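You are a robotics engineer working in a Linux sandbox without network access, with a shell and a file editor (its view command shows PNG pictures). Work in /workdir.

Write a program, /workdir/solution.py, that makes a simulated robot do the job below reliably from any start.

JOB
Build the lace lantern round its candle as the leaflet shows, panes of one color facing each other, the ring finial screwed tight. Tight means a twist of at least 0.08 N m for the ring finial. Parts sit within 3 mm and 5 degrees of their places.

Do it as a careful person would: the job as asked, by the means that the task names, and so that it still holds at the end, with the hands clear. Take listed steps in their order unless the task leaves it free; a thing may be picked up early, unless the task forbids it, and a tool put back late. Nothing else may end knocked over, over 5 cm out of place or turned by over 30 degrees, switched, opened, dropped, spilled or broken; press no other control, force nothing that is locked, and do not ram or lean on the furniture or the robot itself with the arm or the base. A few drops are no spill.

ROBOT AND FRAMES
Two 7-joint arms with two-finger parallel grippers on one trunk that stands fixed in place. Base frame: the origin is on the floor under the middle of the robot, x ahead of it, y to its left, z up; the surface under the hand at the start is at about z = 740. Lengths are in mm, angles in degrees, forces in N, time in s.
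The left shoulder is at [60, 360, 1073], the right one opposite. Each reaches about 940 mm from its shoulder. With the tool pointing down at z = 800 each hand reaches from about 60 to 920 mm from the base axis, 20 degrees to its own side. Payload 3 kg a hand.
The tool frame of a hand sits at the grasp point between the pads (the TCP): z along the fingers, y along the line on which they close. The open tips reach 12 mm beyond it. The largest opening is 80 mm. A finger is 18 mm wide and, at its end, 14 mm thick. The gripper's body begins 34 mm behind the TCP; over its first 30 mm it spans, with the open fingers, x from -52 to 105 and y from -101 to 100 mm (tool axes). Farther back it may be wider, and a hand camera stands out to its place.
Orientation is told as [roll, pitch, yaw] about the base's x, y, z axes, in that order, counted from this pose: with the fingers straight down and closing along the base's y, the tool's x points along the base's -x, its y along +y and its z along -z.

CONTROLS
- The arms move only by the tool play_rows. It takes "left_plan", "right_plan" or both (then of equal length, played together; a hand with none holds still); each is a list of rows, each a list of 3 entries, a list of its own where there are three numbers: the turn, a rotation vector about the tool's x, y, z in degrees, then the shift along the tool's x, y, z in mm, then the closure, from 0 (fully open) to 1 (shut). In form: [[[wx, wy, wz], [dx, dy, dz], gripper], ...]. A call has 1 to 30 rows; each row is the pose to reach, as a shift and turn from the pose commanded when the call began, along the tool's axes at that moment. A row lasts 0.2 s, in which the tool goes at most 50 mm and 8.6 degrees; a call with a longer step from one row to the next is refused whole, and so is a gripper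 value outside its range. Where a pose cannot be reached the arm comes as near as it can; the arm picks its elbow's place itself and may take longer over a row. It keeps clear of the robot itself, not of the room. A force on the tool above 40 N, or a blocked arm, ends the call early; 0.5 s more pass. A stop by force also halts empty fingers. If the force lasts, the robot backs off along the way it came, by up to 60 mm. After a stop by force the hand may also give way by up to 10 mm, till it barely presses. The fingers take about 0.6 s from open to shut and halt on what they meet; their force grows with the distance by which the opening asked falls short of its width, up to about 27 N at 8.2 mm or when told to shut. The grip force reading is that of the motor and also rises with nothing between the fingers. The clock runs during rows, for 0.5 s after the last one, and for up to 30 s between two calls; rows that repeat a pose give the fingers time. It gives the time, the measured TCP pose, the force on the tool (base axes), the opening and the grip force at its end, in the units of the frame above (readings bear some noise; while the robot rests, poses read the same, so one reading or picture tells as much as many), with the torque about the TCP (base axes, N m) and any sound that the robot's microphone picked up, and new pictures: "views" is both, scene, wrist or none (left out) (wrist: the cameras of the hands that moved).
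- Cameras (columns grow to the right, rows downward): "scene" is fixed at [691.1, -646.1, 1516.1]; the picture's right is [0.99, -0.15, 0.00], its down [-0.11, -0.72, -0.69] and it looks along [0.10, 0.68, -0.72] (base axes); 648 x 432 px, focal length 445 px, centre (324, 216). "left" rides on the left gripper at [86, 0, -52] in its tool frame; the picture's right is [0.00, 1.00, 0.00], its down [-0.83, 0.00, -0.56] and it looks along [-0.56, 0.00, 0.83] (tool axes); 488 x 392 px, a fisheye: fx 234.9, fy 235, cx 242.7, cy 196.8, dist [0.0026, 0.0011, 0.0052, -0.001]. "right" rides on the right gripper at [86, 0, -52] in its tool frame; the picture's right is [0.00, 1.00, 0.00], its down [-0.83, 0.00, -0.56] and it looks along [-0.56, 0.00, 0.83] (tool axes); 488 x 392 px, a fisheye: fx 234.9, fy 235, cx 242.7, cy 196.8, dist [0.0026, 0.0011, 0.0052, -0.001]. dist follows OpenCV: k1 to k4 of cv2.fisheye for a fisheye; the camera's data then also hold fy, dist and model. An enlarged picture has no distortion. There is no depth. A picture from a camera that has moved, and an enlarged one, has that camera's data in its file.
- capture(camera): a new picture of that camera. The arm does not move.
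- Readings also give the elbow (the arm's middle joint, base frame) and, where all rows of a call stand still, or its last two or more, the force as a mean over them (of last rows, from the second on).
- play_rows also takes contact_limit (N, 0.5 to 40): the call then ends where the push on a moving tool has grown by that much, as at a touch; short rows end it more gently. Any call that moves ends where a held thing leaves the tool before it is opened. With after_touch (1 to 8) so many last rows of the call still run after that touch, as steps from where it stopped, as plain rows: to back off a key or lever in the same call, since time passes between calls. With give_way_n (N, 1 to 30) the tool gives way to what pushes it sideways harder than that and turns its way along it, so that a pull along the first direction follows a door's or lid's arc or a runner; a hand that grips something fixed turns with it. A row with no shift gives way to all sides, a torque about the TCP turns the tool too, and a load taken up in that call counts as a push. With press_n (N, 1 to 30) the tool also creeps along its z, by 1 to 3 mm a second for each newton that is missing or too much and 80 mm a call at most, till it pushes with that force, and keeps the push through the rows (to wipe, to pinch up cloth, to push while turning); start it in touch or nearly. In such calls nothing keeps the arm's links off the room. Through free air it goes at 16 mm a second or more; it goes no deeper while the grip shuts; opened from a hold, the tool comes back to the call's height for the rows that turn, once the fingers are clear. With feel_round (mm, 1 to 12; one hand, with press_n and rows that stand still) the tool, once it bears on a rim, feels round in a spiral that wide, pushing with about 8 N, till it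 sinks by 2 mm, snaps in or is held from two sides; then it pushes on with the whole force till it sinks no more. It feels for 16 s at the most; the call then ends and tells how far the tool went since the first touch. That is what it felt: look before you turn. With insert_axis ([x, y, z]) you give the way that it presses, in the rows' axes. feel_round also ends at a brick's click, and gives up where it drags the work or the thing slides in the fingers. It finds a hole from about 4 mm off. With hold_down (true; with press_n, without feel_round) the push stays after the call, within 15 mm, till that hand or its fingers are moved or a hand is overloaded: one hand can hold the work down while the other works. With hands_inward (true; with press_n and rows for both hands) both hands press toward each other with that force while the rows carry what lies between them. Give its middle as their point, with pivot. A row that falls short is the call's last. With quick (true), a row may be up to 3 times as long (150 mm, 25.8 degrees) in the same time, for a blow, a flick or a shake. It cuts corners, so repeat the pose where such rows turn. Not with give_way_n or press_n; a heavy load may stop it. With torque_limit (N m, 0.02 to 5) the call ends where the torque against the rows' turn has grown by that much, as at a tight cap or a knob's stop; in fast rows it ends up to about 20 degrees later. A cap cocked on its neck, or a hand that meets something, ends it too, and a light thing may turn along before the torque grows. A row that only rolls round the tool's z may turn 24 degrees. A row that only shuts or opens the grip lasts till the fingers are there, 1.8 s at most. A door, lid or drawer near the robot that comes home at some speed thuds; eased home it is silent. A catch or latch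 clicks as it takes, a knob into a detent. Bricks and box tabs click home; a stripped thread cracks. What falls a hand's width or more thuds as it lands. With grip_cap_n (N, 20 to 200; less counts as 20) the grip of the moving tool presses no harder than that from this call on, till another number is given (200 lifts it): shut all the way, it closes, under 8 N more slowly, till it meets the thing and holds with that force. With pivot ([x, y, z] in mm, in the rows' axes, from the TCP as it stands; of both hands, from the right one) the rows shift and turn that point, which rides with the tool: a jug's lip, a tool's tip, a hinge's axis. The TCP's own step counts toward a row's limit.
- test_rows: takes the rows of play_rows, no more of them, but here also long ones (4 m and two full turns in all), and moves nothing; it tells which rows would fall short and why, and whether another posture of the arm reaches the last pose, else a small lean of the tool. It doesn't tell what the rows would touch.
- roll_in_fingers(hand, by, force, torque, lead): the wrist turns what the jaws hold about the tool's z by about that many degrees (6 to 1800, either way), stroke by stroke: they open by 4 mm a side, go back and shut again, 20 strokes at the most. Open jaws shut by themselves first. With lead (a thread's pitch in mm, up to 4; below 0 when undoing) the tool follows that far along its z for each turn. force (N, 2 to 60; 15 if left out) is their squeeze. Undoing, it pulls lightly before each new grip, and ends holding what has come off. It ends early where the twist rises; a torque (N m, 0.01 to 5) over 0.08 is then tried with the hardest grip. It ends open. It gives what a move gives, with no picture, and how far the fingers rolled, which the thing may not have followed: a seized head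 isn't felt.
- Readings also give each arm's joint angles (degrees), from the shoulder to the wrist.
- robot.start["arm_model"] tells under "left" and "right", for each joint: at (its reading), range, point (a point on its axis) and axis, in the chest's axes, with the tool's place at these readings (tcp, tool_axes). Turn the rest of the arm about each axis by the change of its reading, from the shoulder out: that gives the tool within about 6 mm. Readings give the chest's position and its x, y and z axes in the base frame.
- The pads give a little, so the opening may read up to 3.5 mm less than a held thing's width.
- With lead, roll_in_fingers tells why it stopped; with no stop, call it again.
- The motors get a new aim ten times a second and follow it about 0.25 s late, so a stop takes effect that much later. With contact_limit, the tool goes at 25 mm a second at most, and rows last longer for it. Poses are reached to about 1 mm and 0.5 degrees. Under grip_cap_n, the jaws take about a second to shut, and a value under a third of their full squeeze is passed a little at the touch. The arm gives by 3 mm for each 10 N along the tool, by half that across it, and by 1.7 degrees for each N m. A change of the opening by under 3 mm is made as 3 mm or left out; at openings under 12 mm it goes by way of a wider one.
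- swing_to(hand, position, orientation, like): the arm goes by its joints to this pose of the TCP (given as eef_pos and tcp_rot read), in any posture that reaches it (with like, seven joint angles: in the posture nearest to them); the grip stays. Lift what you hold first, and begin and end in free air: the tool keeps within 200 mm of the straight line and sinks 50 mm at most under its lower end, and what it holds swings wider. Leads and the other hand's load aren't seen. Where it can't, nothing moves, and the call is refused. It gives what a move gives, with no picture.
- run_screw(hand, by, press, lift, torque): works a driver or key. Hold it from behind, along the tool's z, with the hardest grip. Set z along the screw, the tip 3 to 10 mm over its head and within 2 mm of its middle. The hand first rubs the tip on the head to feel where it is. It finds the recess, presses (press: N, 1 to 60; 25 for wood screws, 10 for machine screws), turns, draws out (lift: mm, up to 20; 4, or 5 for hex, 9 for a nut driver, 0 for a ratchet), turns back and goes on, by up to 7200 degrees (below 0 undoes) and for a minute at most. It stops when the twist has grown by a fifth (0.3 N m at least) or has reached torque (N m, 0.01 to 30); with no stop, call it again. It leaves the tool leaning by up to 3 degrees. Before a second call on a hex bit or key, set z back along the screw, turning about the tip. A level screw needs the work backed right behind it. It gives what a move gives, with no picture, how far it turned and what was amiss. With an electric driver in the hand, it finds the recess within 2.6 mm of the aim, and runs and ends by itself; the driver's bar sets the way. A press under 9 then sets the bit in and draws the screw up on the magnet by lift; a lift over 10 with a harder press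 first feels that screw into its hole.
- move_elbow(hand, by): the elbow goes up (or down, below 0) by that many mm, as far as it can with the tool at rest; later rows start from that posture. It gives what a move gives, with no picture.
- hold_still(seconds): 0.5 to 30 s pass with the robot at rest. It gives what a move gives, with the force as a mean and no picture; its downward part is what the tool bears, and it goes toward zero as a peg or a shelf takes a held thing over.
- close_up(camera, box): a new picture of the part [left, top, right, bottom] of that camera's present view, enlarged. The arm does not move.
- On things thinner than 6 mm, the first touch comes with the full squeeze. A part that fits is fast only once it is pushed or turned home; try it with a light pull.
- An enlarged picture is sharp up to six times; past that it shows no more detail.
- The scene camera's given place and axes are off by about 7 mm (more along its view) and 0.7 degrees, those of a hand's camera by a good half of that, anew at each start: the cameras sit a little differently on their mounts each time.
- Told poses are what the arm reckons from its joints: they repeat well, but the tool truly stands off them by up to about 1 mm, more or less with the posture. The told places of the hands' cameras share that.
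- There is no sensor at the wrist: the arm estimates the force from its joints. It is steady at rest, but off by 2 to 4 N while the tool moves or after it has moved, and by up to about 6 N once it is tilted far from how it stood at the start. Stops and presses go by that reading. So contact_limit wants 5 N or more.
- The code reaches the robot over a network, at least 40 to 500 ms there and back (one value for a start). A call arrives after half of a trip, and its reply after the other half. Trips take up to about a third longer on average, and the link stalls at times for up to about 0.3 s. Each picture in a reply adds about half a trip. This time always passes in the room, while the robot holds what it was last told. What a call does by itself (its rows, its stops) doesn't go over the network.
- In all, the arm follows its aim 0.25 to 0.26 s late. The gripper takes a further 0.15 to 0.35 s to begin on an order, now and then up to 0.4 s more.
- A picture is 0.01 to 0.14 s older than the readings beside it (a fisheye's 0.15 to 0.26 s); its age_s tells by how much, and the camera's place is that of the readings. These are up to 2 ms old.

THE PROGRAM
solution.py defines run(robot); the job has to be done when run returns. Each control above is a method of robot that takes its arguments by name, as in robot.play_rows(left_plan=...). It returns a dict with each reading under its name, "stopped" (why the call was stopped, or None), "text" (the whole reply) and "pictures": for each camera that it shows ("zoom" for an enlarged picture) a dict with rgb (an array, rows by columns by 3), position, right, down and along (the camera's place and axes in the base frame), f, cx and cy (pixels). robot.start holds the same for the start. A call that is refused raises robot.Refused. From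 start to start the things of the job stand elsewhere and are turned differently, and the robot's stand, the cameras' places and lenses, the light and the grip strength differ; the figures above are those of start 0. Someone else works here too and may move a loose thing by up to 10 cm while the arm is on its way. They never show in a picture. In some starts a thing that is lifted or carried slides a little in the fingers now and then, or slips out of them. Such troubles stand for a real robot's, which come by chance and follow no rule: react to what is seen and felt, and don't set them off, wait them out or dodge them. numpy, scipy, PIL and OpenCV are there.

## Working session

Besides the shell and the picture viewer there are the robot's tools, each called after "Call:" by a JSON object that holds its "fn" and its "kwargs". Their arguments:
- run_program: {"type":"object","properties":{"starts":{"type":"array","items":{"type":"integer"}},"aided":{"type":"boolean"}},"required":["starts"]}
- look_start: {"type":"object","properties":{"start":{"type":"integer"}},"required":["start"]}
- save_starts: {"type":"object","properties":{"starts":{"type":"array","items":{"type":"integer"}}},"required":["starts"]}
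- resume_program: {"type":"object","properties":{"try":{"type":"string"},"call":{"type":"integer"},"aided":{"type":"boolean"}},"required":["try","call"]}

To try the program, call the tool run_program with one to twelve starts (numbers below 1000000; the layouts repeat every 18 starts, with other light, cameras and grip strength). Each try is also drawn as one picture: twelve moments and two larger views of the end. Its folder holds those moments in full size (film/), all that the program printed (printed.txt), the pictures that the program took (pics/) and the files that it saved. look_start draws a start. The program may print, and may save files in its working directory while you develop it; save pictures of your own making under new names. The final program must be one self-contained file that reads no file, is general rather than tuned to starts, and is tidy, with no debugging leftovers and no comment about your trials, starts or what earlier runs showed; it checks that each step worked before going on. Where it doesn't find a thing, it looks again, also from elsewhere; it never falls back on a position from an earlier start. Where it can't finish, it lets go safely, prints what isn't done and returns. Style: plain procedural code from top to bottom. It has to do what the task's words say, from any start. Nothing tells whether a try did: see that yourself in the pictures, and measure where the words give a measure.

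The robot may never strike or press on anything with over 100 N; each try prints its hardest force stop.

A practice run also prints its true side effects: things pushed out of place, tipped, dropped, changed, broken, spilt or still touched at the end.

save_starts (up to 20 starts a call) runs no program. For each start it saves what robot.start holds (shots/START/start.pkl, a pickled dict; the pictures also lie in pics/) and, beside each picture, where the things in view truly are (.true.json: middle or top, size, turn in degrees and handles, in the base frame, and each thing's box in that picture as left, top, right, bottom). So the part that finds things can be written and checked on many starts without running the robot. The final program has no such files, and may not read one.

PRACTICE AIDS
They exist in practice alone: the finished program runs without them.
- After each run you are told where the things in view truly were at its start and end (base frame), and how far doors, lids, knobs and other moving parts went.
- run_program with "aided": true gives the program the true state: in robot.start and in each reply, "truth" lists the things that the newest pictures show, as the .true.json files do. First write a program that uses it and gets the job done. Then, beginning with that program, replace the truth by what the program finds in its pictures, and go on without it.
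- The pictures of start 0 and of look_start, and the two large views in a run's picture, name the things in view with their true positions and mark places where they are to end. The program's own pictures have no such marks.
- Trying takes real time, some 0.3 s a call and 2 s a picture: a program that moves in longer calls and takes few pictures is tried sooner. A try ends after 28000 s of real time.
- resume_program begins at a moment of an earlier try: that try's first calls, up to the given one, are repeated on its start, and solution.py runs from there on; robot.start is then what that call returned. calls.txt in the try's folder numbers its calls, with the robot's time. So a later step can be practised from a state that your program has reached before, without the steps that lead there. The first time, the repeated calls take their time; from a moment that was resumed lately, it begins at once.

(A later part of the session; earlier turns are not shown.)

```bash
cd /workdir; cat src/d_vision.py
```

```text
# ---------------------------------------------------------------- seeing edges

TINT = {}                              # the mat's colour in each hand's camera
MAT = {}                               # the outline of the mat
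TABLE = 740.0


def eye_of(view):
    return view["tool"] @ EYE[view["hand"]]


def project(view, points):
    seen = carry(inv(eye_of(view)), points)
    return view["f"] * seen[..., :2] / np.maximum(seen[..., 2:], 1.0) + view["centre"]


def rays(view, pixels):
    return np.c_[(pixels - view["centre"]) / view["f"], np.ones(len(pixels))] @ eye_of(view)[:3, :3].T


def within(view, pixels, border=4):
    return ((pixels > border) & (pixels < np.array(view["image"].shape[1::-1]) - 1 - border)).all(-1)


def hidden(points, eye, solid, pose, grown):
    """Which points the solids of a model, grown by so much, hide from the eye."""
    points, eye = carry(inv(pose), points), carry(inv(pose), eye)
    result = np.zeros(len(points), bool)
    for faces in solid["faces"]:
        near = points @ faces[:, :3].T + faces[:, 3] - grown
        slope = (eye - points) @ faces[:, :3].T + 1e-9
        enter = np.where(slope < 0, -near / slope, 0).max(1).clip(0)
        result |= enter < np.where(slope > 0, -near / slope, 1).min(1).clip(None, 1)
    return result


def things(*but):
    return [(shape(name), pose) for name, pose in WORLD.items() if name not in but]


def screens(view, others):
    """What may stand between the camera and a thing: the hand and these others."""
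    if "fingers" not in view:
        view["fingers"] = finger_model(view["width"])
    return [(view["fingers"], view["tool"])] + others


def outline(view, solid, pose, others):
    """The edge samples of a model that the view shows: points, pixels and normals in the picture."""
    edges, eye = placed(pose, solid["edges"]), eye_of(view)[:3, 3]
    points, tangents, radius = edges[:, :3], edges[:, 3:6], edges[:, 6:]
    toward = eye - points
    across = toward - tangents * (toward * tangents).sum(1, keepdims=True)
    sine = np.clip(radius / norm(across, axis=1, keepdims=True), -0.9, 0.9)
    points = points + radius * (sine * unit(across) + np.sqrt(1 - sine ** 2) * np.cross(tangents, unit(across)))
    keep = within(view, project(view, points)) & (norm(across, axis=1) > 0.2 * norm(toward, axis=1))
    keep &= (points - eye) @ eye_of(view)[:3, 2] > 20
    for other, place, grown in [(solid, pose, -0.25)] + [(other, place, 1.0) for other, place in others]:
        keep[keep] = ~hidden(points[keep], eye, other, place, grown)
    pixels = project(view, points[keep])
    along = unit(project(view, points[keep] + 0.1 * tangents[keep]) - pixels)
    return points[keep], pixels, np.c_[along[:, 1], -along[:, 0]]


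def nearest_edges(view, pixels, normals, reach):
    """For each pixel the clearest edge within reach along its normal, and whether there is one."""
    steps = np.arange(-np.ceil(reach.max()) - 3, np.ceil(reach.max()) + 3.1, 0.5)
    along, profile = np.c_[-normals[:, 1], normals[:, 0]], 0
    for k in (-2, -1, 0, 1, 2):
        at = (pixels[:, None] + steps[:, None] * normals[:, None] + k * along[:, None]).astype(np.float32)
        profile = profile + cv2.remap(view["image"], at, None, cv2.INTER_CUBIC, borderMode=cv2.BORDER_REPLICATE) / 5
    slope = 2 * norm(gaussian_filter1d(profile, 1.4, axis=1, order=1), axis=2)
    peak = (slope >= np.roll(slope, 1, 1)) & (slope > np.roll(slope, -1, 1)) & (abs(steps) <= reach[:, None])
    worth = peak * (slope > 2.5) * slope / (slope + 15) * np.exp(-(steps / reach[:, None]) ** 2)
    best, row = worth.argmax(1).clip(1, len(steps) - 2), np.arange(len(pixels))
    before, at, after = slope[row, best - 1], slope[row, best], slope[row, best + 1]
    offset = steps[best] + 0.25 * np.clip((before - after) / np.minimum(before - 2 * at + after, -1e-6), -2, 2)
    return pixels + offset[:, None] * normals, worth[row, best] > 0


def sightings(view, solid, pose, others, reach):
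    """A row for each edge sample in view: point, normal and offset of the plane it is seen in, noise, found."""
    points, pixels, normals = outline(view, solid, pose, others)
    if not len(points):
        return np.zeros((0, 9))
    eye = eye_of(view)[:3, 3]
    pixel = (points - eye) @ eye_of(view)[:3, 2] / view["f"]
    seen, found = nearest_edges(view, pixels, normals, np.clip(reach / pixel, 1.5 + reach / 2, 25))
    planes = unit(np.cross(rays(view, seen), rays(view, seen + np.c_[-normals[:, 1], normals[:, 0]])))
    return np.c_[points, planes, planes @ eye, np.hypot(0.25 * pixel, 0.15), found]


def fit(views, solid, pose, spread, others=None, pivot=None, start=None, reaches=(2.5, 1.6, 1.0, 0.6, 0.6)):
    """Draws a model onto the edges in the views; gives its pose and the share of its edges that were found.

    It may shift along and turn about the axes of pivot by about spread. The others may hide it.
    """
    pivot = move(*pose[:3, 3]) if pivot is None else pivot
    prior, pose, share = pose, pose if start is None else start, 0.0
    for reach in reaches:
        rows = np.vstack([sightings(v, solid, pose, [] if others is None else screens(v, others), reach)
                          for v in views])
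        count, rows = len(rows), rows[rows[:, 8] > 0]
        if len(rows) < 12:
            return pose, 0.0
        own, planes, noise = carry(inv(pose), rows[:, :3]), rows[:, 3:6], rows[:, 7]
        for _ in range(4):
            points = carry(pose, own)
            error = (points * planes).sum(1) - rows[:, 6]
            weight = min(1, 20 / len(rows)) / noise ** 2 / (1 + (error / (noise + reach / 5)) ** 2) ** 2
            levers = np.cross(points - pivot[:3, 3], planes) * np.pi / 180
            slopes = np.c_[planes @ pivot[:3, :3], levers @ pivot[:3, :3]]
            moved = inv(pivot) @ pose @ inv(prior) @ pivot
            stiffness = 1 / np.square(spread)
            step = np.linalg.solve(slopes.T * weight @ slopes + np.diag(stiffness),
                                   -slopes.T @ (weight * error) - stiffness * np.r_[moved[:3, 3], turn_of(moved)])
            pose = pivot @ pose_of(step[:3], step[3:]) @ inv(pivot) @ pose
        share = (abs(error) < 2.5 * noise).sum() / count
    return pose, share


def best_fit(views, solid, pose, spread, others, pivot, moves):
    """Fits a model from where it is thought to be, and from where one of these moves matches it best."""
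    start = moves[sum(match(view, solid, pose, screens(view, others), moves, 1.5) for view in views).argmax()]
    near, far = [fit(views, solid, first @ pose, spread, others, first @ pivot) for first in (np.eye(4), start)]
    return far if far[1] > near[1] + 0.03 else near


def edge_maps(view, shrink):
    """How clearly an edge runs through each pixel of the shrunk picture, for eight directions."""
    if ("edges", shrink) not in view:
        image = cv2.resize(view["image"], None, fx=1 / shrink, fy=1 / shrink, interpolation=cv2.INTER_AREA)
        dx, dy = cv2.Sobel(image, -1, 1, 0) / 8, cv2.Sobel(image, -1, 0, 1) / 8
        slopes = np.array([norm(dx * np.cos(a) + dy * np.sin(a), axis=2) for a in np.arange(8) * np.pi / 8], "f4")
        clear = np.maximum(slopes - 1.5 * np.roll(slopes, 4, 0) - 1, 0)
        view["edges", shrink] = np.array([cv2.GaussianBlur(c / (c + 8), (0, 0), 0.6) for c in clear])
    return view["edges", shrink]


def match(view, solid, pose, others, moves, grain):
    """How well the model's edges meet the picture's after each of these small moves; grain is their spacing."""
    points, _, normals = outline(view, solid, pose, others)
    if len(points) < 12:
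        return np.zeros(len(moves))
    skip = len(points) // 150 + 1
    points, normals = points[::skip], normals[::skip]
    pixel = np.median((points - eye_of(view)[:3, 3]) @ eye_of(view)[:3, 2]) / view["f"]
    shrink = int(np.clip(round(0.6 * grain / pixel), 1, 10))
    maps = edge_maps(view, shrink)
    direction = np.round(np.arctan2(normals[:, 1], normals[:, 0]) * 8 / np.pi).astype(int) % 8
    moved = points @ moves[:, :3, :3].transpose(0, 2, 1) + moves[:, None, :3, 3]
    at = ((project(view, moved) + 0.5) / shrink).astype(int).clip(0, np.array(maps.shape[:0:-1]) - 1)
    return maps[direction, at[..., 1], at[..., 0]].mean(1)


def nudges(pivot, *ranges):
    """All combinations of three shifts along and three turns about the axes of pivot, as moves."""
    grid = np.array(list(itertools.product(*ranges)), float)
    moves = np.tile(np.eye(4), (len(grid), 1, 1))
    moves[:, :3, :3], moves[:, :3, 3] = Rotation.from_rotvec(grid[:, 3:], degrees=True).as_matrix(), grid[:, :3]
    return pivot @ moves @ inv(pivot)


def span(half, step):
    return np.arange(-(half // step), half // step + 1) * step


def calibrate(hand, tilt=None):
    """Finds how the camera truly sits on the hand from where it sees the open fingers.

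    With tilt, a level rotation vector, the camera is turned by just that and only its place is sought.
    """
    views = [photo(hand, carry(AT[hand], block((-9, 9), (side * 40, side * 58), (-8, 12))), 18) for side in (1, -1)]
    tool, fingers, eye = AT[hand], dict(finger_model(80), faces=[]), eye_of(views[0])
    pivot, prior, spread = move(*eye[:3, 3]), tool, (4, 4, 4, 0.4, 0.4, 0.4)
    if tilt is not None:
        prior, spread = pivot @ pose_of(turn=-tilt) @ inv(pivot) @ tool, (4, 4, 4, 0.01, 0.01, 0.4)
    moves = nudges(eye, span(10, 1), span(10, 1), span(10, 2), [0], [0], [0])
    worth = sum(match(view, fingers, prior, [], moves, 1.0) for view in views)
    tries = [fit(views, fingers, prior, spread, pivot=pivot, start=moves[k] @ prior, reaches=(1.2, 0.8, 0.5, 0.4))
             for k in np.argsort(-worth)[:4]]
    seen, share = max(tries, key=lambda result: result[1])
    if share > 0.6:
        EYE[hand] = inv(seen) @ eye
    return share > 0.6


# ---------------------------------------------------------------- finding things

def chroma(view):
    logs = np.log(cv2.GaussianBlur(view["image"], (0, 0), 0.8) + 3)
    return np.dstack([logs[..., 0] - logs[..., 1], logs[..., 2] - logs[..., 1]])


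def learn_tint(view):
    values = chroma(view).reshape(-1, 2)
    bluish = (values[:, 1] - values[:, 0] > 0.12) & (values[:, 0] > -0.4)
    TINT[view["hand"]] = np.median(values[bluish if bluish.any() else ~bluish], axis=0)


def colours(view):
    """A mask for each colour, judged against that of the mat."""
    if "colours" not in view:
        red, blue = np.moveaxis(chroma(view) - TINT[view["hand"]], 2, 0)
        view["colours"] = {"mat": (abs(red) < 0.15) & (blue - red > -0.14) & (blue < 0.2),
                           "white": (abs(red - 0.08) < 0.16) & (abs(blue + 0.22) < 0.15),
                           "brown": (red > 0.3) & (red < 0.7) & (blue < -0.35) & (blue > -0.95),
                           "yellow": (red > 0.02) & (red < 0.38) & (blue < -0.55) & (blue > -1.3),
                           "gold": (red > -0.03) & (blue < -0.5),
                           "teal": (red < -0.25) & (blue > -0.4), "pink": (red > 0.27) & (blue > -0.18)}
        view["colours"]["pane"] = view["colours"]["teal"] | view["colours"]["pink"]
    return view["colours"]


def shows(view, mask, points):
    pixels = project(view, points)
    inside = within(view, pixels, 0)
    at = np.where(inside[..., None], pixels + 0.5, 0).astype(int)
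    return mask[at[..., 1], at[..., 0]] & inside


def cover(view, bodies):
    """The pixels that these models cover."""
    mask = np.zeros(view["image"].shape[:2], np.uint8)
    for solid, pose in bodies:
        for points in solid["solids"]:
            if (carry(inv(eye_of(view)) @ pose, points)[:, 2] > 5).all():
                cv2.fillConvexPoly(mask, cv2.convexHull(project(view, carry(pose, points)).round().astype("i4")), 1)
    return mask > 0


def likeness(view, name, pose):
    """How far the colours inside and round a thing's outline agree with it being there, from 0 to 1."""
    solid, masks = shape(name), colours(view)
    inside = cover(view, [(solid, pose)])
    scale = view["f"] / norm(pose[:3, 3] - eye_of(view)[:3, 3])
    distance = cv2.distanceTransform((~inside).astype(np.uint8), cv2.DIST_L2, 3)
    halo = (distance > 1 + 1.5 * scale) & (distance < 2 + 5 * scale) & ~cover(view, screens(view, things(name)))
    whole = within(view, project(view, corners(name, pose)), 0).mean()
    tinted = shows(view, masks[solid["colour"]], carry(pose, solid["spots"])).mean()
    bare = masks["mat"][inside].sum() / (inside.sum() + 1)
    spill = masks[solid["colour"]][halo].sum() / (halo.sum() + inside.sum() / 20 + 1)
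    return whole * np.sqrt(tinted) * (1 - bare) * (1 - spill)


def resting(name, tilt=0.0, roll=0.0, height=0.0):
    """A thing's pose when it rests tilted so, with its middle over the origin."""
    pose = spin(y=tilt) @ spin(z=roll)
    points = corners(name, pose)
    return move(*-(points.min(0) + points.max(0))[:2] / 2, height - points[:, 2].min()) @ pose


def usual_rest(name):
    """How a thing is laid out, and after how many degrees that looks the same again."""
    if kind(name) == "finial":
        return [(resting(name, 103, 90), 360)]
    return [(resting(name), shape(name)["period"])]


def search(view, name, rest, period, cells, count=4):
    """The likeliest poses of a thing that rests so on one of these cells of the table."""
    solid, found = shape(name), []
    spots = carry(rest, solid["spots"])
    mask = colours(view)[solid["colour"]] & ~cover(view, screens(view, things(name)))
    breadth = np.ptp(corners(name, rest)[:, :2], axis=0).max()
    for yaw in np.arange(0, period or 1, np.clip(480 / breadth, 3, 10)):
        turned = carry(spin(z=yaw), spots)
        likely = cells[shows(view, mask, cells[:, None] + turned[[0, len(spots) // 2, -1]]).sum(1) > 1]
        share = shows(view, mask, likely[:, None] + turned).mean(1)
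        likely, share = likely[share > 0.6], share[share > 0.6]
        tiles = (likely[:, 0] // 60) * 1000 + likely[:, 1] // 60
        for tile in np.unique(tiles):
            places = likely[tiles == tile]
            moves = np.tile(np.eye(4), (len(places), 1, 1))
            moves[:, :3, 3] = places - places.mean(0)
            pose = move(*places.mean(0)) @ spin(z=yaw) @ rest
            worth = match(view, solid, pose, screens(view, []), moves, 3.0) * (0.5 + share[tiles == tile])
            found.append((worth.max(), moves[worth.argmax()] @ pose))
    best = []
    for _, pose in sorted(found, key=lambda item: -item[0]):
        if len(best) < count and all(gap(pose, other)[0] > 10 for other in best):
            best.append(pose)
    return best


def grid(low, high, step):
    x, y = np.meshgrid(np.arange(low[0], high[0], step), np.arange(low[1], high[1], step), indexing="ij")
    return np.c_[x.ravel(), y.ravel(), np.full(x.size, TABLE)]


def largest_patch(cells, seen):
    """The cells of the largest patch that is marked on a grid."""
    marks = seen.reshape(len(np.unique(cells[:, 0])), -1).astype(np.uint8)
    labels = cv2.connectedComponents(cv2.morphologyEx(marks, cv2.MORPH_OPEN, np.ones((3, 3))))[1].ravel()
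    return cells[(labels > 0) & (labels == np.bincount(labels, labels > 0).argmax())]


def find_mat(views):
    """Notes the outline of the mat that the work lies on."""
    cells = grid((400, -800), (1200, 800), 4)
    patch = largest_patch(cells, np.any([shows(view, colours(view)["mat"], cells) for view in views], axis=0))
    if len(patch) < 1000:
        raise Trouble("the mat is not in view")
    MAT["sides"] = ConvexHull(patch[:, :2]).equations


def on_mat(points):
    """How far inside the mat's outline the points lie."""
    return -(points[..., :2] @ MAT["sides"][:, :2].T + MAT["sides"][:, 2]).max(-1)


def find_leaflet(views):
    """Notes the leaflet, which leans away from the robot, as something to keep clear of."""
    cells = grid((780, -800), (1100, 800), 4)
    white = np.any([shows(v, colours(v)["white"] & ~cover(v, screens(v, things())), cells) for v in views], axis=0)
    bare = np.any([shows(view, colours(view)["mat"], cells) for view in views], axis=0)
    paper = cv2.morphologyEx((white & ~bare).reshape(80, -1).astype(np.uint8), cv2.MORPH_CLOSE, np.ones((5, 5)))
    paper = cells[cv2.morphologyEx(paper, cv2.MORPH_OPEN, np.ones((6, 6))).ravel() > 0]
    paper = paper[on_mat(paper) > 25]
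    if len(paper) > 50:
        foot = paper[ConvexHull(paper[:, :2]).vertices]
        MODELS["leaflet"], WORLD["leaflet"] = bulk(np.r_[foot, foot + [100, 0, 270], foot + [200, 0, 0]]), np.eye(4)


def refine(views, name, pose, radius):
    """Looks for a resting thing within radius of a pose; gives its pose and how sure that is, from 0 to 1."""
    middle = move(*corners(name, pose).mean(0))
    turns = span(min(radius, 8), 2) if shape(name)["period"] else [0]
    moves = nudges(middle, span(radius, 1.5), span(radius, 1.5), [0], [0], [0], turns)
    tilts = {"post": (0.7, 0.7), "teal": (0.3, 3), "pink": (0.3, 3)}.get(kind(name), (0.05, 0.05))
    pivot, tilts = (pose, tilts) if lean_of(pose) < 20 else (middle, (2, 2))
    pose, share = best_fit(views, shape(name), pose, (3, 3, 0.5, *tilts, 4), things(name), pivot, moves)
    return pose, share * max(likeness(view, name, pose) for view in views)


def candidates(views, name, rests, cells):
    """Where a thing may be in wide views, the likeliest first: pose and the hand that saw it."""
    found = []
    for view, (rest, period) in itertools.product(views, rests):
        for pose in search(view, name, rest, period, cells):
            pose, share = fit([view], shape(name), pose, (4, 4, 0.3, 0.2, 0.2, 5), things(name))
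            found.append((share * likeness(view, name, pose), pose, view["hand"]))
    return [(pose, hand) for worth, pose, hand in sorted(found, key=lambda item: -item[0]) if worth > 0.05]
```

```bash
cd /workdir; cat src/e_plan.py src/f_look.py
```

```text
# ---------------------------------------------------------------- planning

SEATED = {}                            # the parts in place, each with its seat on the plinth

BODY = [((-34, 34), (-101, 101), (-105, -34)), ((-54, -34), (-55, 55), (-105, -38)),
        ((34, 108), (-28, 28), (-100, -38)), ((-58, 58), (-58, 58), (-250, -105))]
HAND = bulk(*[block(*box) for box in BODY])


def skin(box, step):
    points = block(*[np.linspace(low, high, int((high - low) / step) + 2) for low, high in box])
    return points[((points == points.min(0)) | (points == points.max(0))).any(1)]


BODY_POINTS = np.vstack([skin(box, step) for box, step in zip(BODY, (14, 14, 14, 28))])
FINGER_POINTS = np.r_[skin(((-8.5, 8.5), (0, 14), (-5, 11.5)), 8), block((-10, 0, 10), [21], [-12]),
                      block((-10, 0, 10), (14, 27), (-20, -30))]


def clearance(points, obstacles, least=30.0):
    for solid, pose in obstacles:
        own = carry(inv(pose), points)
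        own = own[((own > solid["corners"].min(0) - least) & (own < solid["corners"].max(0) + least)).all(1)]
        for faces in solid["faces"] if len(own) else []:
            least = min(least, (own @ faces[:, :3].T + faces[:, 3]).max(1).min())
    return least


def room(tool, opening, obstacles):
    """The free room round the hand; the fingers, whose shape is known best, are granted 4 mm more."""
    finger = FINGER_POINTS + [0, opening / 2, 0]
    fingers, body = carry(tool, np.r_[finger, finger * [1, -1, 1]]), carry(tool, BODY_POINTS)
    if fingers[:, 2].min() < TABLE + 0.8:
        return 0.0
    return min(clearance(fingers, obstacles) + 4, clearance(body, obstacles), body[:, 2].min() - TABLE)


def reach_left(hand, tool):
    axis = tool[:3, 2]
    toward = shoulder(hand) - tool[:3, 3] + 207 * axis
    return 719 - norm(toward - 88 * unit(toward - axis * (toward @ axis)))


def twist(hand, tool):
    """How far the wrist is turned from the middle of its range."""
    return split(hand, tool)[6] - bearing(hand, tool[:3, 3]) + 45 * SIDE[hand]


def spare(hand, tool):
    """What is left of the arm's reach in mm, or of its wrist's turn in half degrees."""
    return min(reach_left(hand, tool), 2 * (158 - abs(twist(hand, tool))))


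def raised(pose, height):
    return move(z=height) @ pose


def burden(hand, tool, lift, opening, obstacles, limit=np.inf):
    """How awkward it is to come straight down to this pose from lift higher; infinite where it can't be done."""
    reach = min(spare(hand, tool), spare(hand, raised(tool, lift)))
    cost = lean_of(tool @ DOWN) / 8 + max(0, 35 - reach) / 4
    if reach < 4 or cost > limit:
        return np.inf
    free = min(room(raised(tool, height), opening, obstacles) for height in np.linspace(0, lift, 4))
    return cost + max(0, 14 - free) / 2 if free > 4.9 else np.inf


GRIPS = {                              # width gripped, opening to come with, pads' middle on the part, yaw step, leans
    "plinth": (34.5, 47, (0, 41.75, 14.5), 90, (0, 12)),
    "socket": (48, 62, (0, 0, 26), 20, (0, 10, 20, 30)),
    "candle": (36.6, 52, (0, 0, 38), 20, (0, 10, 20, 30)),
    "post": (18, 32, (0, 0, 122), 90, (0, 8, 16, 24)),
    "teal": (73, 80, (0, 0, 101), 180, (0, 6, 12, 18, 24)),
    "pink": (73, 80, (0, 0, 101), 180, (0, 6, 12, 18, 24)),
    "frame": (30, 43, (0, 42, 9), 90, (0, 10)),
    "roof": (24, 38, (0, 0, 46), 90, (0, 10)),
    "finial": (5.6, 24, (0, 0, 31), 180, (0,))}
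SIDE_GRIPS = {                         # for a part that lies: width gripped, opening, place along the part
    "socket": (48, 62, 8), "candle": (36.6, 52, 12), "post": (18, 32, 75), "teal": (73, 80, 60), "pink": (73, 80, 60),
    "finial": (19.6, 36, 2.5)}


def top_grasps(name, step=None, leans=None):
    """The grasps by which a part can be set in its seat: tool pose on the part, width and opening."""
    size, opening, point, usual_step, usual_leans = GRIPS[kind(name)]
    leans = leans or usual_leans
    return [(spin(z=yaw) @ move(*point) @ spin(z=side) @ spin(y=lean) @ DOWN @ move(z=-6), size, opening)
            for yaw in range(0, 360, step or usual_step) for side in ((0, 180) if point[1] else (0,))
            for lean in sorted({*leans, *np.negative(leans)})]


def side_grasps(name, pose, sides=(0,), grip=None):
    """The grasps from above on a part that lies on its side; with side 0 the camera is at its foot."""
    size, opening, along = grip or SIDE_GRIPS[kind(name)]
    grasps = []
    for side, lean in itertools.product(sides, (0, -12, 12, -24, 24, -36, 36)):
        tool = spin(z=np.degrees(np.arctan2(pose[1, 2], pose[0, 2])) + side) @ spin(y=lean) @ DOWN
        tool[:3, 3] = carry(pose, [0, 0, along])
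        low = carry(tool, FINGER_POINTS)[:, 2].min()
        grasps.append((inv(pose) @ raised(tool, max(0, TABLE + 1.0 - low)), size, opening))
    return grasps


def other_grasps(name):
    """Awkward grasps that will do to move a part from a tight or far spot."""
    if upright(name):
        return top_grasps(name, 5, range(20, 57, 4)) if name in ("socket", "candle") else []
    lengthwise = side_grasps(name, WORLD[name], (90, 270), (42, 58, 21)) if name == "finial" else []
    return side_grasps(name, WORLD[name], [180]) + lengthwise


def upright(name):
    return lean_of(WORLD[name]) < 20


def lift_for(name):
    """How far above its grasp, or above where it is let go, the hand must be able to go straight up."""
    return {"post": 90, "teal": 115, "pink": 115}.get(kind(name), 50)


def best_goal(hand, name, grasp, opening, goals, limit=np.inf):
    """Of the poses that a held part may go to, the one that suits its grasp best, and at what cost."""
    best, obstacles = (limit, None), things(name)
    for goal in goals:
        turning = abs(twist(hand, goal @ grasp)) / 200
        cost = turning + burden(hand, goal @ grasp, lift_for(name), opening, obstacles, best[0] - turning)
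        if cost < best[0]:
            best = cost, goal
    return best


def plan(name, goals=None, grasps=None):
    """The easiest way to take a part and bring it to one of the goals: hand, grasp, width, opening and goal."""
    pose, obstacles, best, least = WORLD[name], things(name), None, np.inf
    if grasps is None:
        grasps = top_grasps(name) if upright(name) else side_grasps(name, pose)
    grasps = sorted(grasps, key=lambda grasp: lean_of(pose @ grasp[0] @ DOWN))
    for (grasp, size, opening), hand in itertools.product(grasps, HANDS):
        cost = max(0, -SIDE[hand] * pose[1, 3]) / 100
        cost += burden(hand, pose @ grasp, lift_for(name), opening, obstacles, least - cost)
        more, goal = best_goal(hand, name, grasp, opening, goals, least - cost) if goals and cost < least else (0, None)
        if cost + more < least and (goal is not None or not goals):
            best, least = (hand, grasp, size, opening, goal), cost + more
    return best


def meeting(giver):
    """Where a hand can offer its part so that the other takes it by the top: pose, grasp, width and opening."""
    (name, held), options = HELD[giver], []
    for grasp, size, opening in top_grasps(name, leans=[0]):
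        between = held @ grasp
        if kind(name) != "finial" and abs(between[1, 1]) < 0.98:
            continue
        down, across = unit(between[:3, 2] + UP), unit(between[:3, 2] - UP) * SIDE[giver]
        turned = np.eye(4)
        turned[:3, :3] = np.cross(across, -down), across, -down
        for azimuth in (0, 20, -20):
            tool = move(560, 0, 1020) @ spin(z=azimuth) @ turned
            cost = max(abs(twist(giver, tool)), abs(twist(OTHER[giver], tool @ between))) + abs(azimuth)
            options.append((cost, tool, grasp, size, opening))
    return min(options, key=lambda option: option[0])[1:]


def ground_gap(cells, outline, obstacles):
    """For each cell, how far an outline laid on it stays from the obstacles, seen from above."""
    least = np.full(len(cells), 999.0)
    for solid, pose in obstacles:
        other = carry(pose, solid["corners"])[:, :2]
        sides = ConvexHull((other[:, None] - outline[None, :, :2]).reshape(-1, 2)).equations
        least = np.minimum(least, (cells[:, :2] @ sides[:, :2].T + sides[:, 2]).max(1))
    return least


def lantern_sites():
    """Poses for the plinth where both arms reach all of the lantern, the best first."""
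    cells, sites = grid((560, -140), (790, 141), 8), []
    stretch = np.max([norm(cells[:, :2] - shoulder(hand)[:2], axis=1) for hand in HANDS], axis=0)
    for yaw in range(0, 90, 6):
        outline = corners("plinth", spin(z=yaw))
        cost = np.maximum(stretch, 725) + np.maximum(0, stretch - 750) * 2
        cost[(stretch > 775) | (on_mat(cells[:, None] + outline).min(1) < 8)] = np.inf
        for name, pose in WORLD.items():
            if name != "plinth":
                free = ground_gap(cells, outline, [(shape(name), pose)])
                shifting = {"finial": 15, "candle": 40, "socket": 40, "roof": 70, "frame": 90}.get(name, np.inf)
                cost += np.where(free < 9, shifting, np.maximum(0, 25 - free) * (name != "finial"))
        sites += [(cost[k], move(*cells[k]) @ spin(z=yaw)) for k in np.argsort(cost)[:3] if cost[k] < np.inf]
    return [pose for _, pose in sorted(sites, key=lambda site: site[0])]


def parking_places(name, keep_off, toward):
    """Free poses on the mat for a part as it rests now, the nearest to a point first."""
    rest = move(*-corners(name, WORLD[name]).mean(0)[:2], -TABLE) @ WORLD[name]
    cells, places = grid((540, -560), (880, 561), 20), []
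    for yaw in range(0, shape(name)["period"] * (1 if upright(name) else 2) or 1, 30):
        outline = corners(name, spin(z=yaw) @ rest)
        free = ground_gap(cells, outline, things(name) + [(MODELS["tower"], keep_off)])
        cost = norm(cells[:, :2] - toward[:2], axis=1) + 5 * np.maximum(0, 35 - free)
        cost[(free < 14) | (on_mat(cells[:, None] + outline).min(1) < 8)] = np.inf
        places += [(cost[k], move(*cells[k]) @ spin(z=yaw) @ rest) for k in np.argsort(cost)[:25] if cost[k] < np.inf]
    return [pose for _, pose in sorted(places, key=lambda place: place[0])]


def site_gap(name, pose, site):
    return ground_gap(np.zeros((1, 3)), corners(name, pose), [(MODELS["tower"], site)])[0]


def handy(name, pose, site, limit=7.0):
    """Whether a part at this pose can be taken with ease while the lantern stands at the site."""
    obstacles = things(name, "plinth", "lantern") + [(MODELS["tower"], site)]
    grasps = top_grasps(name) if lean_of(pose) < 20 else side_grasps(name, pose)
    return any(burden(hand, pose @ grasp, lift_for(name), opening, obstacles, limit) < limit
               for grasp, _, opening in grasps for hand in HANDS)


def alike(name, pose):
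    """The poses in which a part looks and fits the same."""
    step = 20 if name in ("socket", "candle", "finial") else shape(name)["period"]
    return [pose @ spin(z=yaw) for yaw in range(0, 360, step)] if lean_of(pose) < 20 else [pose]


# ---------------------------------------------------------------- getting about and looking

LOOKOUTS = [{"left": (640, 190), "right": (640, -230)}, {"left": (600, 330), "right": (600, -60)},
            {"left": (690, 40), "right": (690, -400)}]
SURE = 0.3                             # the score from which a thing counts as seen


def in_reach(hand, tool):
    """A pose drawn toward the shoulder till the arm reaches it."""
    while reach_left(hand, tool) < 8:
        tool = move(*5 * unit((shoulder(hand) - tool[:3, 3]) * [1, 1, 0])) @ tool
    return tool


def travel(hand, goal):
    """Goes up, over and down, just so high that the hand and its load pass over everything."""
    name, held = HELD.get(hand, (None, None))
    obstacles = things(name)
    load = carry(held, skin(np.percentile(shape(name)["corners"], (0, 100), axis=0).T, 15)) if name else FINGER_POINTS
    if gap(AT[hand], goal)[0] < 15 and gap(AT[hand], goal)[1] < 10:
        return go(hand, goal, speed=100)
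    for height in np.arange(min(max(AT[hand][2, 3], goal[2, 3]), 1100), 1101, 12):
        ends = [in_reach(hand, raised(tool, max(0, height - tool[2, 3]))) for tool in (AT[hand], goal)]
        if all(room(tool, OPENING[hand] if not name else width(hand), obstacles) > 20
               and clearance(carry(tool, load), obstacles) > 14 and carry(tool, load)[:, 2].min() > TABLE + 25
               for tool in ends + way(hand, *ends, 100)):
            break
    return go(hand, *ends, goal)


def stand_by(hand):
    goal = join([500, 400 * SIDE[hand], 1090, 0, 0, 0, 0])
    if gap(AT[hand], goal)[0] > 10:
        travel(hand, goal)


def wide_views(places):
    """A wide picture of the mat from each hand, taken above these places."""
    goals = {hand: join([*places[hand], 1120, 0, 12, 0, 0]) for hand in HANDS}
    for hand in HANDS:
        go(hand, in_reach(hand, raised(AT[hand], max(0, 1080 - AT[hand][2, 3]))))
    if play({hand: way(hand, AT[hand], goals[hand]) for hand in HANDS}):
        raise Trouble("the hands did not get to their lookouts")
    return [photo(hand, block((x - 100, x + 340), (y - 330, y + 330), [TABLE])) for hand, (x, y) in places.items()]


def sight(hand, name, pose, radius=9.0):
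    """Looks closely where a thing should be; notes its pose and gives the picture if it is there."""
    view = photo(hand, corners(name, pose)[:, None] + 1.5 * radius * np.array([[1, 1, 0], [-1, -1, 0]]))
    pose, sure = refine([view], name, pose, radius)
    if sure < SURE:
        return None
    WORLD[name] = pose
    return view


def find(names, rests=usual_rest):
    """Searches the whole mat for things, from one lookout after another."""
    for places in LOOKOUTS:
        views = wide_views(places)
        if not MAT:
            for view in views:
                learn_tint(view)
            find_mat(views)
        cells = grid((400, -800), (1100, 800), 3)
        for name in names:
            WORLD.pop(name, None)
            for pose, hand in candidates(views, name, rests(name), cells[on_mat(cells) > 5])[:3]:
                if sight(hand, name, pose):
                    break
        names = [name for name in names if name not in WORLD]
        if not names:
            return views
    raise Trouble("not found: " + ", ".join(names))


def level(hand):
    """Trims the tilt of a hand's camera against the level plinth, and then its place against the fingers."""
    travel(hand, join([*WORLD["plinth"][:2, 3] - [50, -40 * SIDE[hand]], 960, 0, 10, 0, 0]))
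    view = sight(hand, "plinth", WORLD["plinth"])
    if view:
        seen, share = fit([view], shape("plinth"), WORLD["plinth"], (3, 3, 3, 1, 1, 1), things("plinth"))
        if share > 0.6 and lean_of(seen) < 1.5:
            calibrate(hand, np.degrees(np.cross(seen[:3, 2], UP)))


def unpack_racks(views):
    """Notes the posts and panes in their racks one by one, the panes by their colours."""
    posts, panes = WORLD.pop("postrack"), WORLD.pop("panerack")
    WORLD.update(poststand=posts, panestand=panes)
    for k, seat in enumerate(MODELS["postrack"]["seats"]):
        WORLD["post %d" % k] = posts @ seat
    seats = [panes @ seat for seat in MODELS["panerack"]["seats"]]
    face = block([0], np.linspace(-34, 34, 18), (107, 103, 99))
    tealness = [sum(shows(view, colours(view)["teal"], carry(seat, face)).mean()
                    - shows(view, colours(view)["pink"], carry(seat, face)).mean() for view in views) for seat in seats]
    for k, name in zip(np.argsort(tealness), ("pink 0", "pink 1", "teal 0", "teal 1")):
        WORLD[name] = seats[k]


def survey():
    for hand in HANDS:
        if not calibrate(hand):
            print("the %s camera could not be checked against its fingers" % hand)
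    views = find(["plinth", "frame", "roof", "postrack", "panerack", "candle", "socket", "finial"])
    find_leaflet(views)
    unpack_racks(views)
    for hand in HANDS:
        stand_by(OTHER[hand])
        level(hand)
```

```bash
cd /workdir; cat src/g_steps.py
```

```text
# ---------------------------------------------------------------- taking and setting down

def holds(hand, size):
    return size - 3.5 < width(hand) < size + 1.5


def see_held(hand, views, size):
    """Measures how the held part sits in the fingers."""
    name, held = HELD[hand]
    if not holds(hand, size):
        raise Trouble("the %s is no longer in the fingers" % name)
    tool = AT[hand]
    moves = nudges(tool, span(6, 1.5), [0], span(12, 1.5), [0], span(12, 1.5), [0])
    pose, share = best_fit(views, shape(name), tool @ held, (3, 1, 3, 1, 4, 1.5), things(name), tool, moves)
    if share < 0.3:
        raise Trouble("the %s can't be made out in the fingers" % name)
    HELD[hand] = name, inv(tool) @ pose
    note(hand, tool)


def take(name, choose):
    """Picks a part up in the way that choose() plans; gives the hand, the width gripped and the planned goal."""
    for _ in range(4):
        choice, planned = choose(), WORLD[name]
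        if not choice:
            raise Trouble("no hand gets at the " + name)
        hand, grasp, size, opening, goal = choice
        stand_by(OTHER[hand])
        OPENING[hand] = opening
        for height, radius in ((lift_for("socket"), 12), (27, 4)):
            travel(hand, raised(WORLD[name] @ grasp, height))
            if not sight(hand, name, WORLD[name], radius):
                hunt(name)
                break
            if gap(planned, WORLD[name])[0] > 12:
                break
        else:
            tool = WORLD[name] @ grasp
            tool = raised(tool, max(0, TABLE + 2.7 - carry(tool, FINGER_POINTS)[:, 2].min()))
            go(hand, raised(tool, 25), speed=60)
            if feel(hand, tool, 25) < 3:
                jaws(hand, 0)
                if holds(hand, size):
                    HELD[hand] = name, inv(AT[hand]) @ WORLD[name]
                    go(hand, raised(AT[hand], 22), speed=50)
                    return hand, size, goal
            let_go(hand, opening)
    raise Trouble("the %s could not be gripped" % name)


def let_go(hand, opening, rise=45):
    jaws(hand, opening)
    HELD.pop(hand, None)
    go(hand, in_reach(hand, raised(AT[hand], rise)), speed=100)


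def hand_over(giver, size):
    """Passes a part that was lying to the other hand, which takes it by its top; gives the width now gripped."""
    taker, name = OTHER[giver], HELD[giver][0]
    offer, grasp, new_size, OPENING[taker] = meeting(giver)
    travel(giver, offer)
    if not holds(giver, size):
        raise Trouble("the %s is no longer in the fingers" % name)
    for back, slide in ((70, 6), (28, 3)):
        go(taker, WORLD[name] @ grasp @ move(z=-back))
        view = photo(taker, corners(name, WORLD[name]), 12)
        moves = nudges(AT[giver], span(slide, 1.5), span(3, 1.5), span(slide, 1.5), [0], span(3 * slide, 3), [0])
        pose, share = best_fit([view], shape(name), WORLD[name], (2, 2, 2, 2, 3, 0.7),
                               [(finger_model(width(giver)), AT[giver])], AT[giver], moves)
        if share < 0.3:
            raise Trouble("the %s can't be made out in the other hand" % name)
        WORLD[name] = pose
    go(taker, WORLD[name] @ grasp @ move(z=-25), speed=60)
    feel(taker, WORLD[name] @ grasp, 25)
    jaws(taker, 0)
    if not holds(taker, new_size):
        raise Trouble("the %s was missed in passing it on" % name)
    del HELD[giver]
    HELD[taker] = name, inv(AT[taker]) @ WORLD[name]
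    jaws(giver, min(80, size + 16))
    go(giver, AT[giver] @ move(z=-70), speed=120)
    stand_by(giver)
    return new_size


def hunt(name):
    find([name])


def plan_shift(name, places):
    for grasps, k in itertools.product((None, other_grasps(name)), range(0, len(places), 10)):
        choice = plan(name, [goal for place in places[k:k + 10] for goal in alike(name, place)], grasps)
        if choice:
            return choice
    return None


def shift(name, places):
    """Moves a part to the first of these places on the mat that a hand can bring it to."""
    hand, size, goal = take(name, lambda: plan_shift(name, places))
    travel(hand, raised(goal, 15) @ inv(HELD[hand][1]))
    see_held(hand, [photo(hand, corners(name, WORLD[name]))], size)
    go(hand, raised(goal, 4) @ inv(HELD[hand][1]), speed=60)
    feel(hand, raised(goal, 0.3) @ inv(HELD[hand][1]), 12)
    let_go(hand, min(80, size + 14))
    WORLD[name] = goal
    if not sight(hand, name, goal):
        hunt(name)


def park(name, site):
    """Moves a part to where it is out of the lantern's way and easy to take later."""
    places = parking_places(name, site, WORLD[name][:3, 3])
    for limit in (2.5, 7):
        easy = list(itertools.islice((place for place in places if handy(name, place, site, limit)), 40))
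        if plan_shift(name, easy):
            return shift(name, easy)
    return None


# ---------------------------------------------------------------- putting parts in their seats

FITS = {                               # seats on the plinth, what forms them, and above a seat: mouth and letting go
    "socket": ([move(z=6)], "plinth", 14, 0.7),
    "candle": ([move(z=10)], "socket", 26, 0.7),
    "post": ([move(x, y, 6) for x, y, _ in POCKETS], "plinth", 14, 0.5),
    "teal": ([quarter @ move(42, 0, 20) for quarter in QUARTERS], "post", 122, 31),
    "pink": ([quarter @ move(42, 0, 20) for quarter in QUARTERS], "post", 122, 31),
    "frame": ([move(z=130)], "post", 12, 0.5),
    "roof": ([move(z=139)], "frame", 9, 0.5),
    "finial": ([move(z=190.7)], "roof", 9.5, 5)}


def free_seats(name):
    """The seats still open to a part; a pane goes opposite one of its own colour and beside the others."""
    seats = FITS[kind(name)][0]
    for other, taken in SEATED.items():
        if kind(name) == kind(other) == "post":
            seats = [seat for seat in seats if gap(seat, taken)[0] > 10]
        elif {kind(name), kind(other)} <= {"teal", "pink"}:
            apart = 84 if kind(name) == kind(other) else 59
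            seats = [seat for seat in seats if abs(gap(seat, taken)[0] - apart) < 10]
    return seats


def join_lantern(name, seat):
    """From now on the part is looked for and kept clear of as a piece of the lantern."""
    SEATED[name] = seat
    del WORLD[name]
    top = [other for other in SEATED if other in ("plinth", "frame", "roof")][-1]
    MODELS["lantern"] = model([placed(seat, shape(other)["edges"]) for other, seat in SEATED.items()],
                              [carry(seat, solid) for other, seat in SEATED.items() for solid in shape(other)["solids"]],
                              period=360, colour=shape(top)["colour"], spots=carry(SEATED[top], shape(top)["spots"]))


def see_lantern(views, radius):
    pose = move(*WORLD["lantern"][:2, 3], TABLE) @ spin(z=yaw_of(WORLD["lantern"]))
    moves = nudges(pose, span(radius, 1.5), span(radius, 1.5), [0], [0], [0], span(radius / 2, 1.5))
    pose, share = best_fit(views, shape("lantern"), pose, (3, 3, 0.7, 0.02, 0.02, 2), things("lantern"), pose, moves)
    if share < 0.35:
        raise Trouble("the lantern is not where it stood")
    WORLD["lantern"] = pose


def mates_of(name, seat):
    return [other for other in SEATED if kind(other) == FITS[kind(name)][1] and norm((SEATED[other] - seat)[:2, 3]) < 65]


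def see_seat(views, name, seat):
    """Where a seat truly is, going by the tops of the parts that form it."""
    base, meant, seen = WORLD["lantern"], [], []
    for mate in mates_of(name, seat):
        others = things("lantern") + [(shape(other), base @ pose) for other, pose in SEATED.items() if other != mate]
        spread = (0.4, 0.4, 0.2, 0.5, 0.5, 1) if kind(mate) == "post" else (1, 1, 0.5, 0.1, 0.1, 1)
        pose = fit(views, shape(mate), base @ SEATED[mate], spread, others, reaches=(1.6, 1.0, 0.6, 0.6))[0]
        top = oblong(5, 5, shape(mate)["corners"][:, 2].max())
        meant.append(carry(base @ SEATED[mate], top))
        seen.append(carry(pose, top))
    meant, seen = np.vstack(meant), np.vstack(seen)
    turn = np.angle(np.vdot((meant - meant.mean(0)) @ [1, 1j, 0], (seen - seen.mean(0)) @ [1, 1j, 0]), deg=True)
    return move(*seen.mean(0)) @ spin(z=turn) @ move(*-meant.mean(0)) @ base @ seat


def line_up(hand, name, seat, size):
    """Brings the held part right over the mouth of its seat, by pictures that show both; gives the seat's pose."""
    mouth = FITS[kind(name)][2]
    travel(hand, raised(WORLD["lantern"] @ seat, mouth + 22) @ inv(HELD[hand][1]))
    for k in range(5):
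        mates = np.vstack([corners(mate, WORLD["lantern"] @ SEATED[mate]) for mate in mates_of(name, seat)])
        whole = np.r_[corners(name, WORLD[name]), mates if k else corners("lantern", WORLD["lantern"])]
        views = [photo(hand, whole)]
        if k and kind(name) == "post":
            views.append(photo(hand, carry(WORLD["lantern"] @ seat, block((-22, 22), (-22, 22), (14, 45)))))
        see_held(hand, views, size)
        see_lantern(views, 3 if k else 9)
        place = see_seat(views, name, seat)
        distance, angle = gap(WORLD[name], raised(place, mouth + 5))
        go(hand, raised(place, mouth + 5) @ inv(HELD[hand][1]), speed=60)
        if distance < 1.2 and angle < 1:
            break
    return place


def insert(hand, name, seat, size):
    """Lowers the held part into its seat, lining it up anew where it lands on the rim."""
    _, _, mouth, release = FITS[kind(name)]
    for aside in (0, 0, 0.7, -0.7, 1.4, -1.4):
        tool = line_up(hand, name, seat, size) @ inv(HELD[hand][1]) @ move(x=aside)
        go(hand, raised(tool, mouth + 4), speed=60)
        if feel(hand, raised(tool, max(release, mouth - 7)), 9) < 2 and feel(hand, raised(tool, release), 20) < 3:
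            return
        go(hand, raised(tool, mouth + 10), speed=60)
    raise Trouble("the %s does not go into its seat" % name)


def check_seated(hand, name, seat):
    """Looks whether a part that was let go sits as it should."""
    view = photo(hand, np.r_[corners("lantern", WORLD["lantern"]), corners(name, WORLD["lantern"] @ seat)])
    WORLD[name] = WORLD["lantern"] @ seat
    see_lantern([view], 3)
    place = WORLD["lantern"] @ seat
    WORLD[name], share = fit([view], shape(name), place, (1.5, 1.5, 1.5, 1, 1, 2), things(name), place)
    distance, angle = gap(WORLD[name], place)
    if share < 0.35 or distance > 2.5 or angle > 3.5:
        raise Trouble("the %s does not sit in its place" % name)


def bring_to_seat(name):
    """Takes a part and lowers it into a free seat; gives the hand, the seat and the width gripped."""
    release = FITS[kind(name)][3]

    def goals():
        return [goal for seat in free_seats(name) for goal in alike(name, raised(WORLD["lantern"] @ seat, release))]

    def choose():
        return plan(name, goals() if upright(name) else None)

    if not choose():
        park(name, WORLD["lantern"])
    hand, size, goal = take(name, choose)
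    if goal is None:
        hand, size = OTHER[hand], hand_over(hand, size)
        goal = best_goal(hand, name, inv(HELD[hand][1]), size + 7, goals())[1]
    seat = raised(inv(WORLD["lantern"]) @ goal, -release)
    insert(hand, name, seat, size)
    return hand, seat, size


def fit_part(name):
    hand, seat, size = bring_to_seat(name)
    let_go(hand, min(80, size + 12))
    check_seated(hand, name, seat)
    join_lantern(name, seat)


# ---------------------------------------------------------------- the finial

THREAD, PITCH = 6.0, 1.0


def see_finial(hand):
    """Looks at the finial on its stud; gives the gap under it and how far the lantern has turned along."""
    before = WORLD["lantern"] @ SEATED["roof"]
    view = photo(hand, np.r_[corners("roof", before), corners("finial", WORLD["finial"])])
    turns = nudges(before, [0], [0], [0], [0], [0], np.arange(-60, 29, 1.5))
    roof, share = best_fit([view], shape("roof"), before, (2, 2, 1, 0.3, 0.3, 2), things("lantern"), before, turns)
    stud = roof @ inv(SEATED["roof"]) @ FITS["finial"][0][0] @ spin(z=yaw_of(WORLD["finial"]) - yaw_of(roof))
    start = raised(stud, WORLD["finial"][2, 3] - stud[2, 3])
    heights = nudges(start, [0], [0], span(6, 1), [0], [0], [0])
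    finial, more = best_fit([view], shape("finial"), start, (0.1, 0.1, 3, 1, 1, 3), [], start, heights)
    if min(share, more) < 0.4:
        raise Trouble("the finial is not seen on its stud")
    WORLD["lantern"] = move(*roof[:2, 3], TABLE) @ spin(z=yaw_of(roof @ inv(SEATED["roof"])))
    WORLD["finial"] = finial
    return finial[2, 3] - stud[2, 3], -yaw_of(inv(before) @ roof)


def turn_about(hand, point, angle, sink=0.0):
    """Turns the hand clockwise about the vertical through a point, sinking evenly."""
    axis, parts = move(*point), np.linspace(0, 1, int(abs(angle) / 14) + 3)[1:]
    stopped = play({hand: [axis @ move(z=-sink * s) @ spin(z=-angle * s) @ inv(axis) @ AT[hand] for s in parts]})
    if stopped and stopped != SHORT:
        raise Trouble("the turning hand was stopped: " + stopped)


def regrip(hand):
    """Lets go of the ring, goes back half a turn and grips it again."""
    jaws(hand, 44)
    HELD.pop(hand, None)
    upright_finial = move(*WORLD["finial"][:3, 3]) @ spin(z=yaw_of(AT[hand] @ DOWN))
    go(hand, upright_finial @ top_grasps("finial")[0][0], speed=60)
    turn_about(hand, WORLD["finial"][:3, 3], -180)
    jaws(hand, 0)
    if not holds(hand, GRIPS["finial"][0]):
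        raise Trouble("the finial's ring was missed")


def screw_tight(hand):
    """Screws the finial down till it drags the whole lantern round on the mat, which takes about 0.2 N m."""
    turned = 0.0
    opening = see_finial(hand)[0]
    while turned < 360 * (THREAD / PITCH + 4):
        if twist(hand, AT[hand]) < -75:
            regrip(hand)
        remaining = 360 * (min(opening, THREAD - PITCH * turned / 360) - 0.5) / PITCH
        angle = min(max(remaining, 30), twist(hand, AT[hand]) + 105)
        turn_about(hand, WORLD["finial"][:3, 3], angle, PITCH * angle / 360)
        WORLD["finial"] = move(*WORLD["finial"][:3, 3]) @ spin(z=yaw_of(AT[hand] @ DOWN))
        turned += angle
        opening, dragged = see_finial(hand)
        if dragged > 10 and opening < 1.5:
            return
        if dragged > 10 and angle <= 30:
            raise Trouble("the finial binds %.1f mm short of its seat" % opening)
    raise Trouble("the finial does not get tight")


def fit_finial():
    hand, _, _ = bring_to_seat("finial")
    screw_tight(hand)
    let_go(hand, 44)


# ---------------------------------------------------------------- the job

def set_out_plinth():
    """Puts the plinth where both hands reach it, after clearing that spot."""
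    site = lantern_sites()[0]
    for name in ("finial", "candle", "socket", "roof", "frame"):
        if site_gap(name, WORLD[name], site) < (35 if name == "finial" else 8):
            park(name, site)
    shift("plinth", [site])
    WORLD["lantern"] = WORLD["plinth"]
    join_lantern("plinth", np.eye(4))


def keep_handy(name):
    if not handy(name, WORLD[name], WORLD["lantern"]):
        park(name, WORLD["lantern"])


def build():
    survey()
    set_out_plinth()
    keep_handy("finial")
    fit_part("socket")
    fit_part("candle")
    keep_handy("roof")
    keep_handy("frame")
    for name in ("post 0", "post 1", "post 2", "post 3", "teal 0", "pink 0", "teal 1", "pink 1", "frame", "roof"):
        fit_part(name)
    fit_finial()
    for hand in HANDS:
        stand_by(hand)


def run(robot):
    wake(robot)
    try:
        build()
    except Trouble as trouble:
        print("Not done:", trouble)
```

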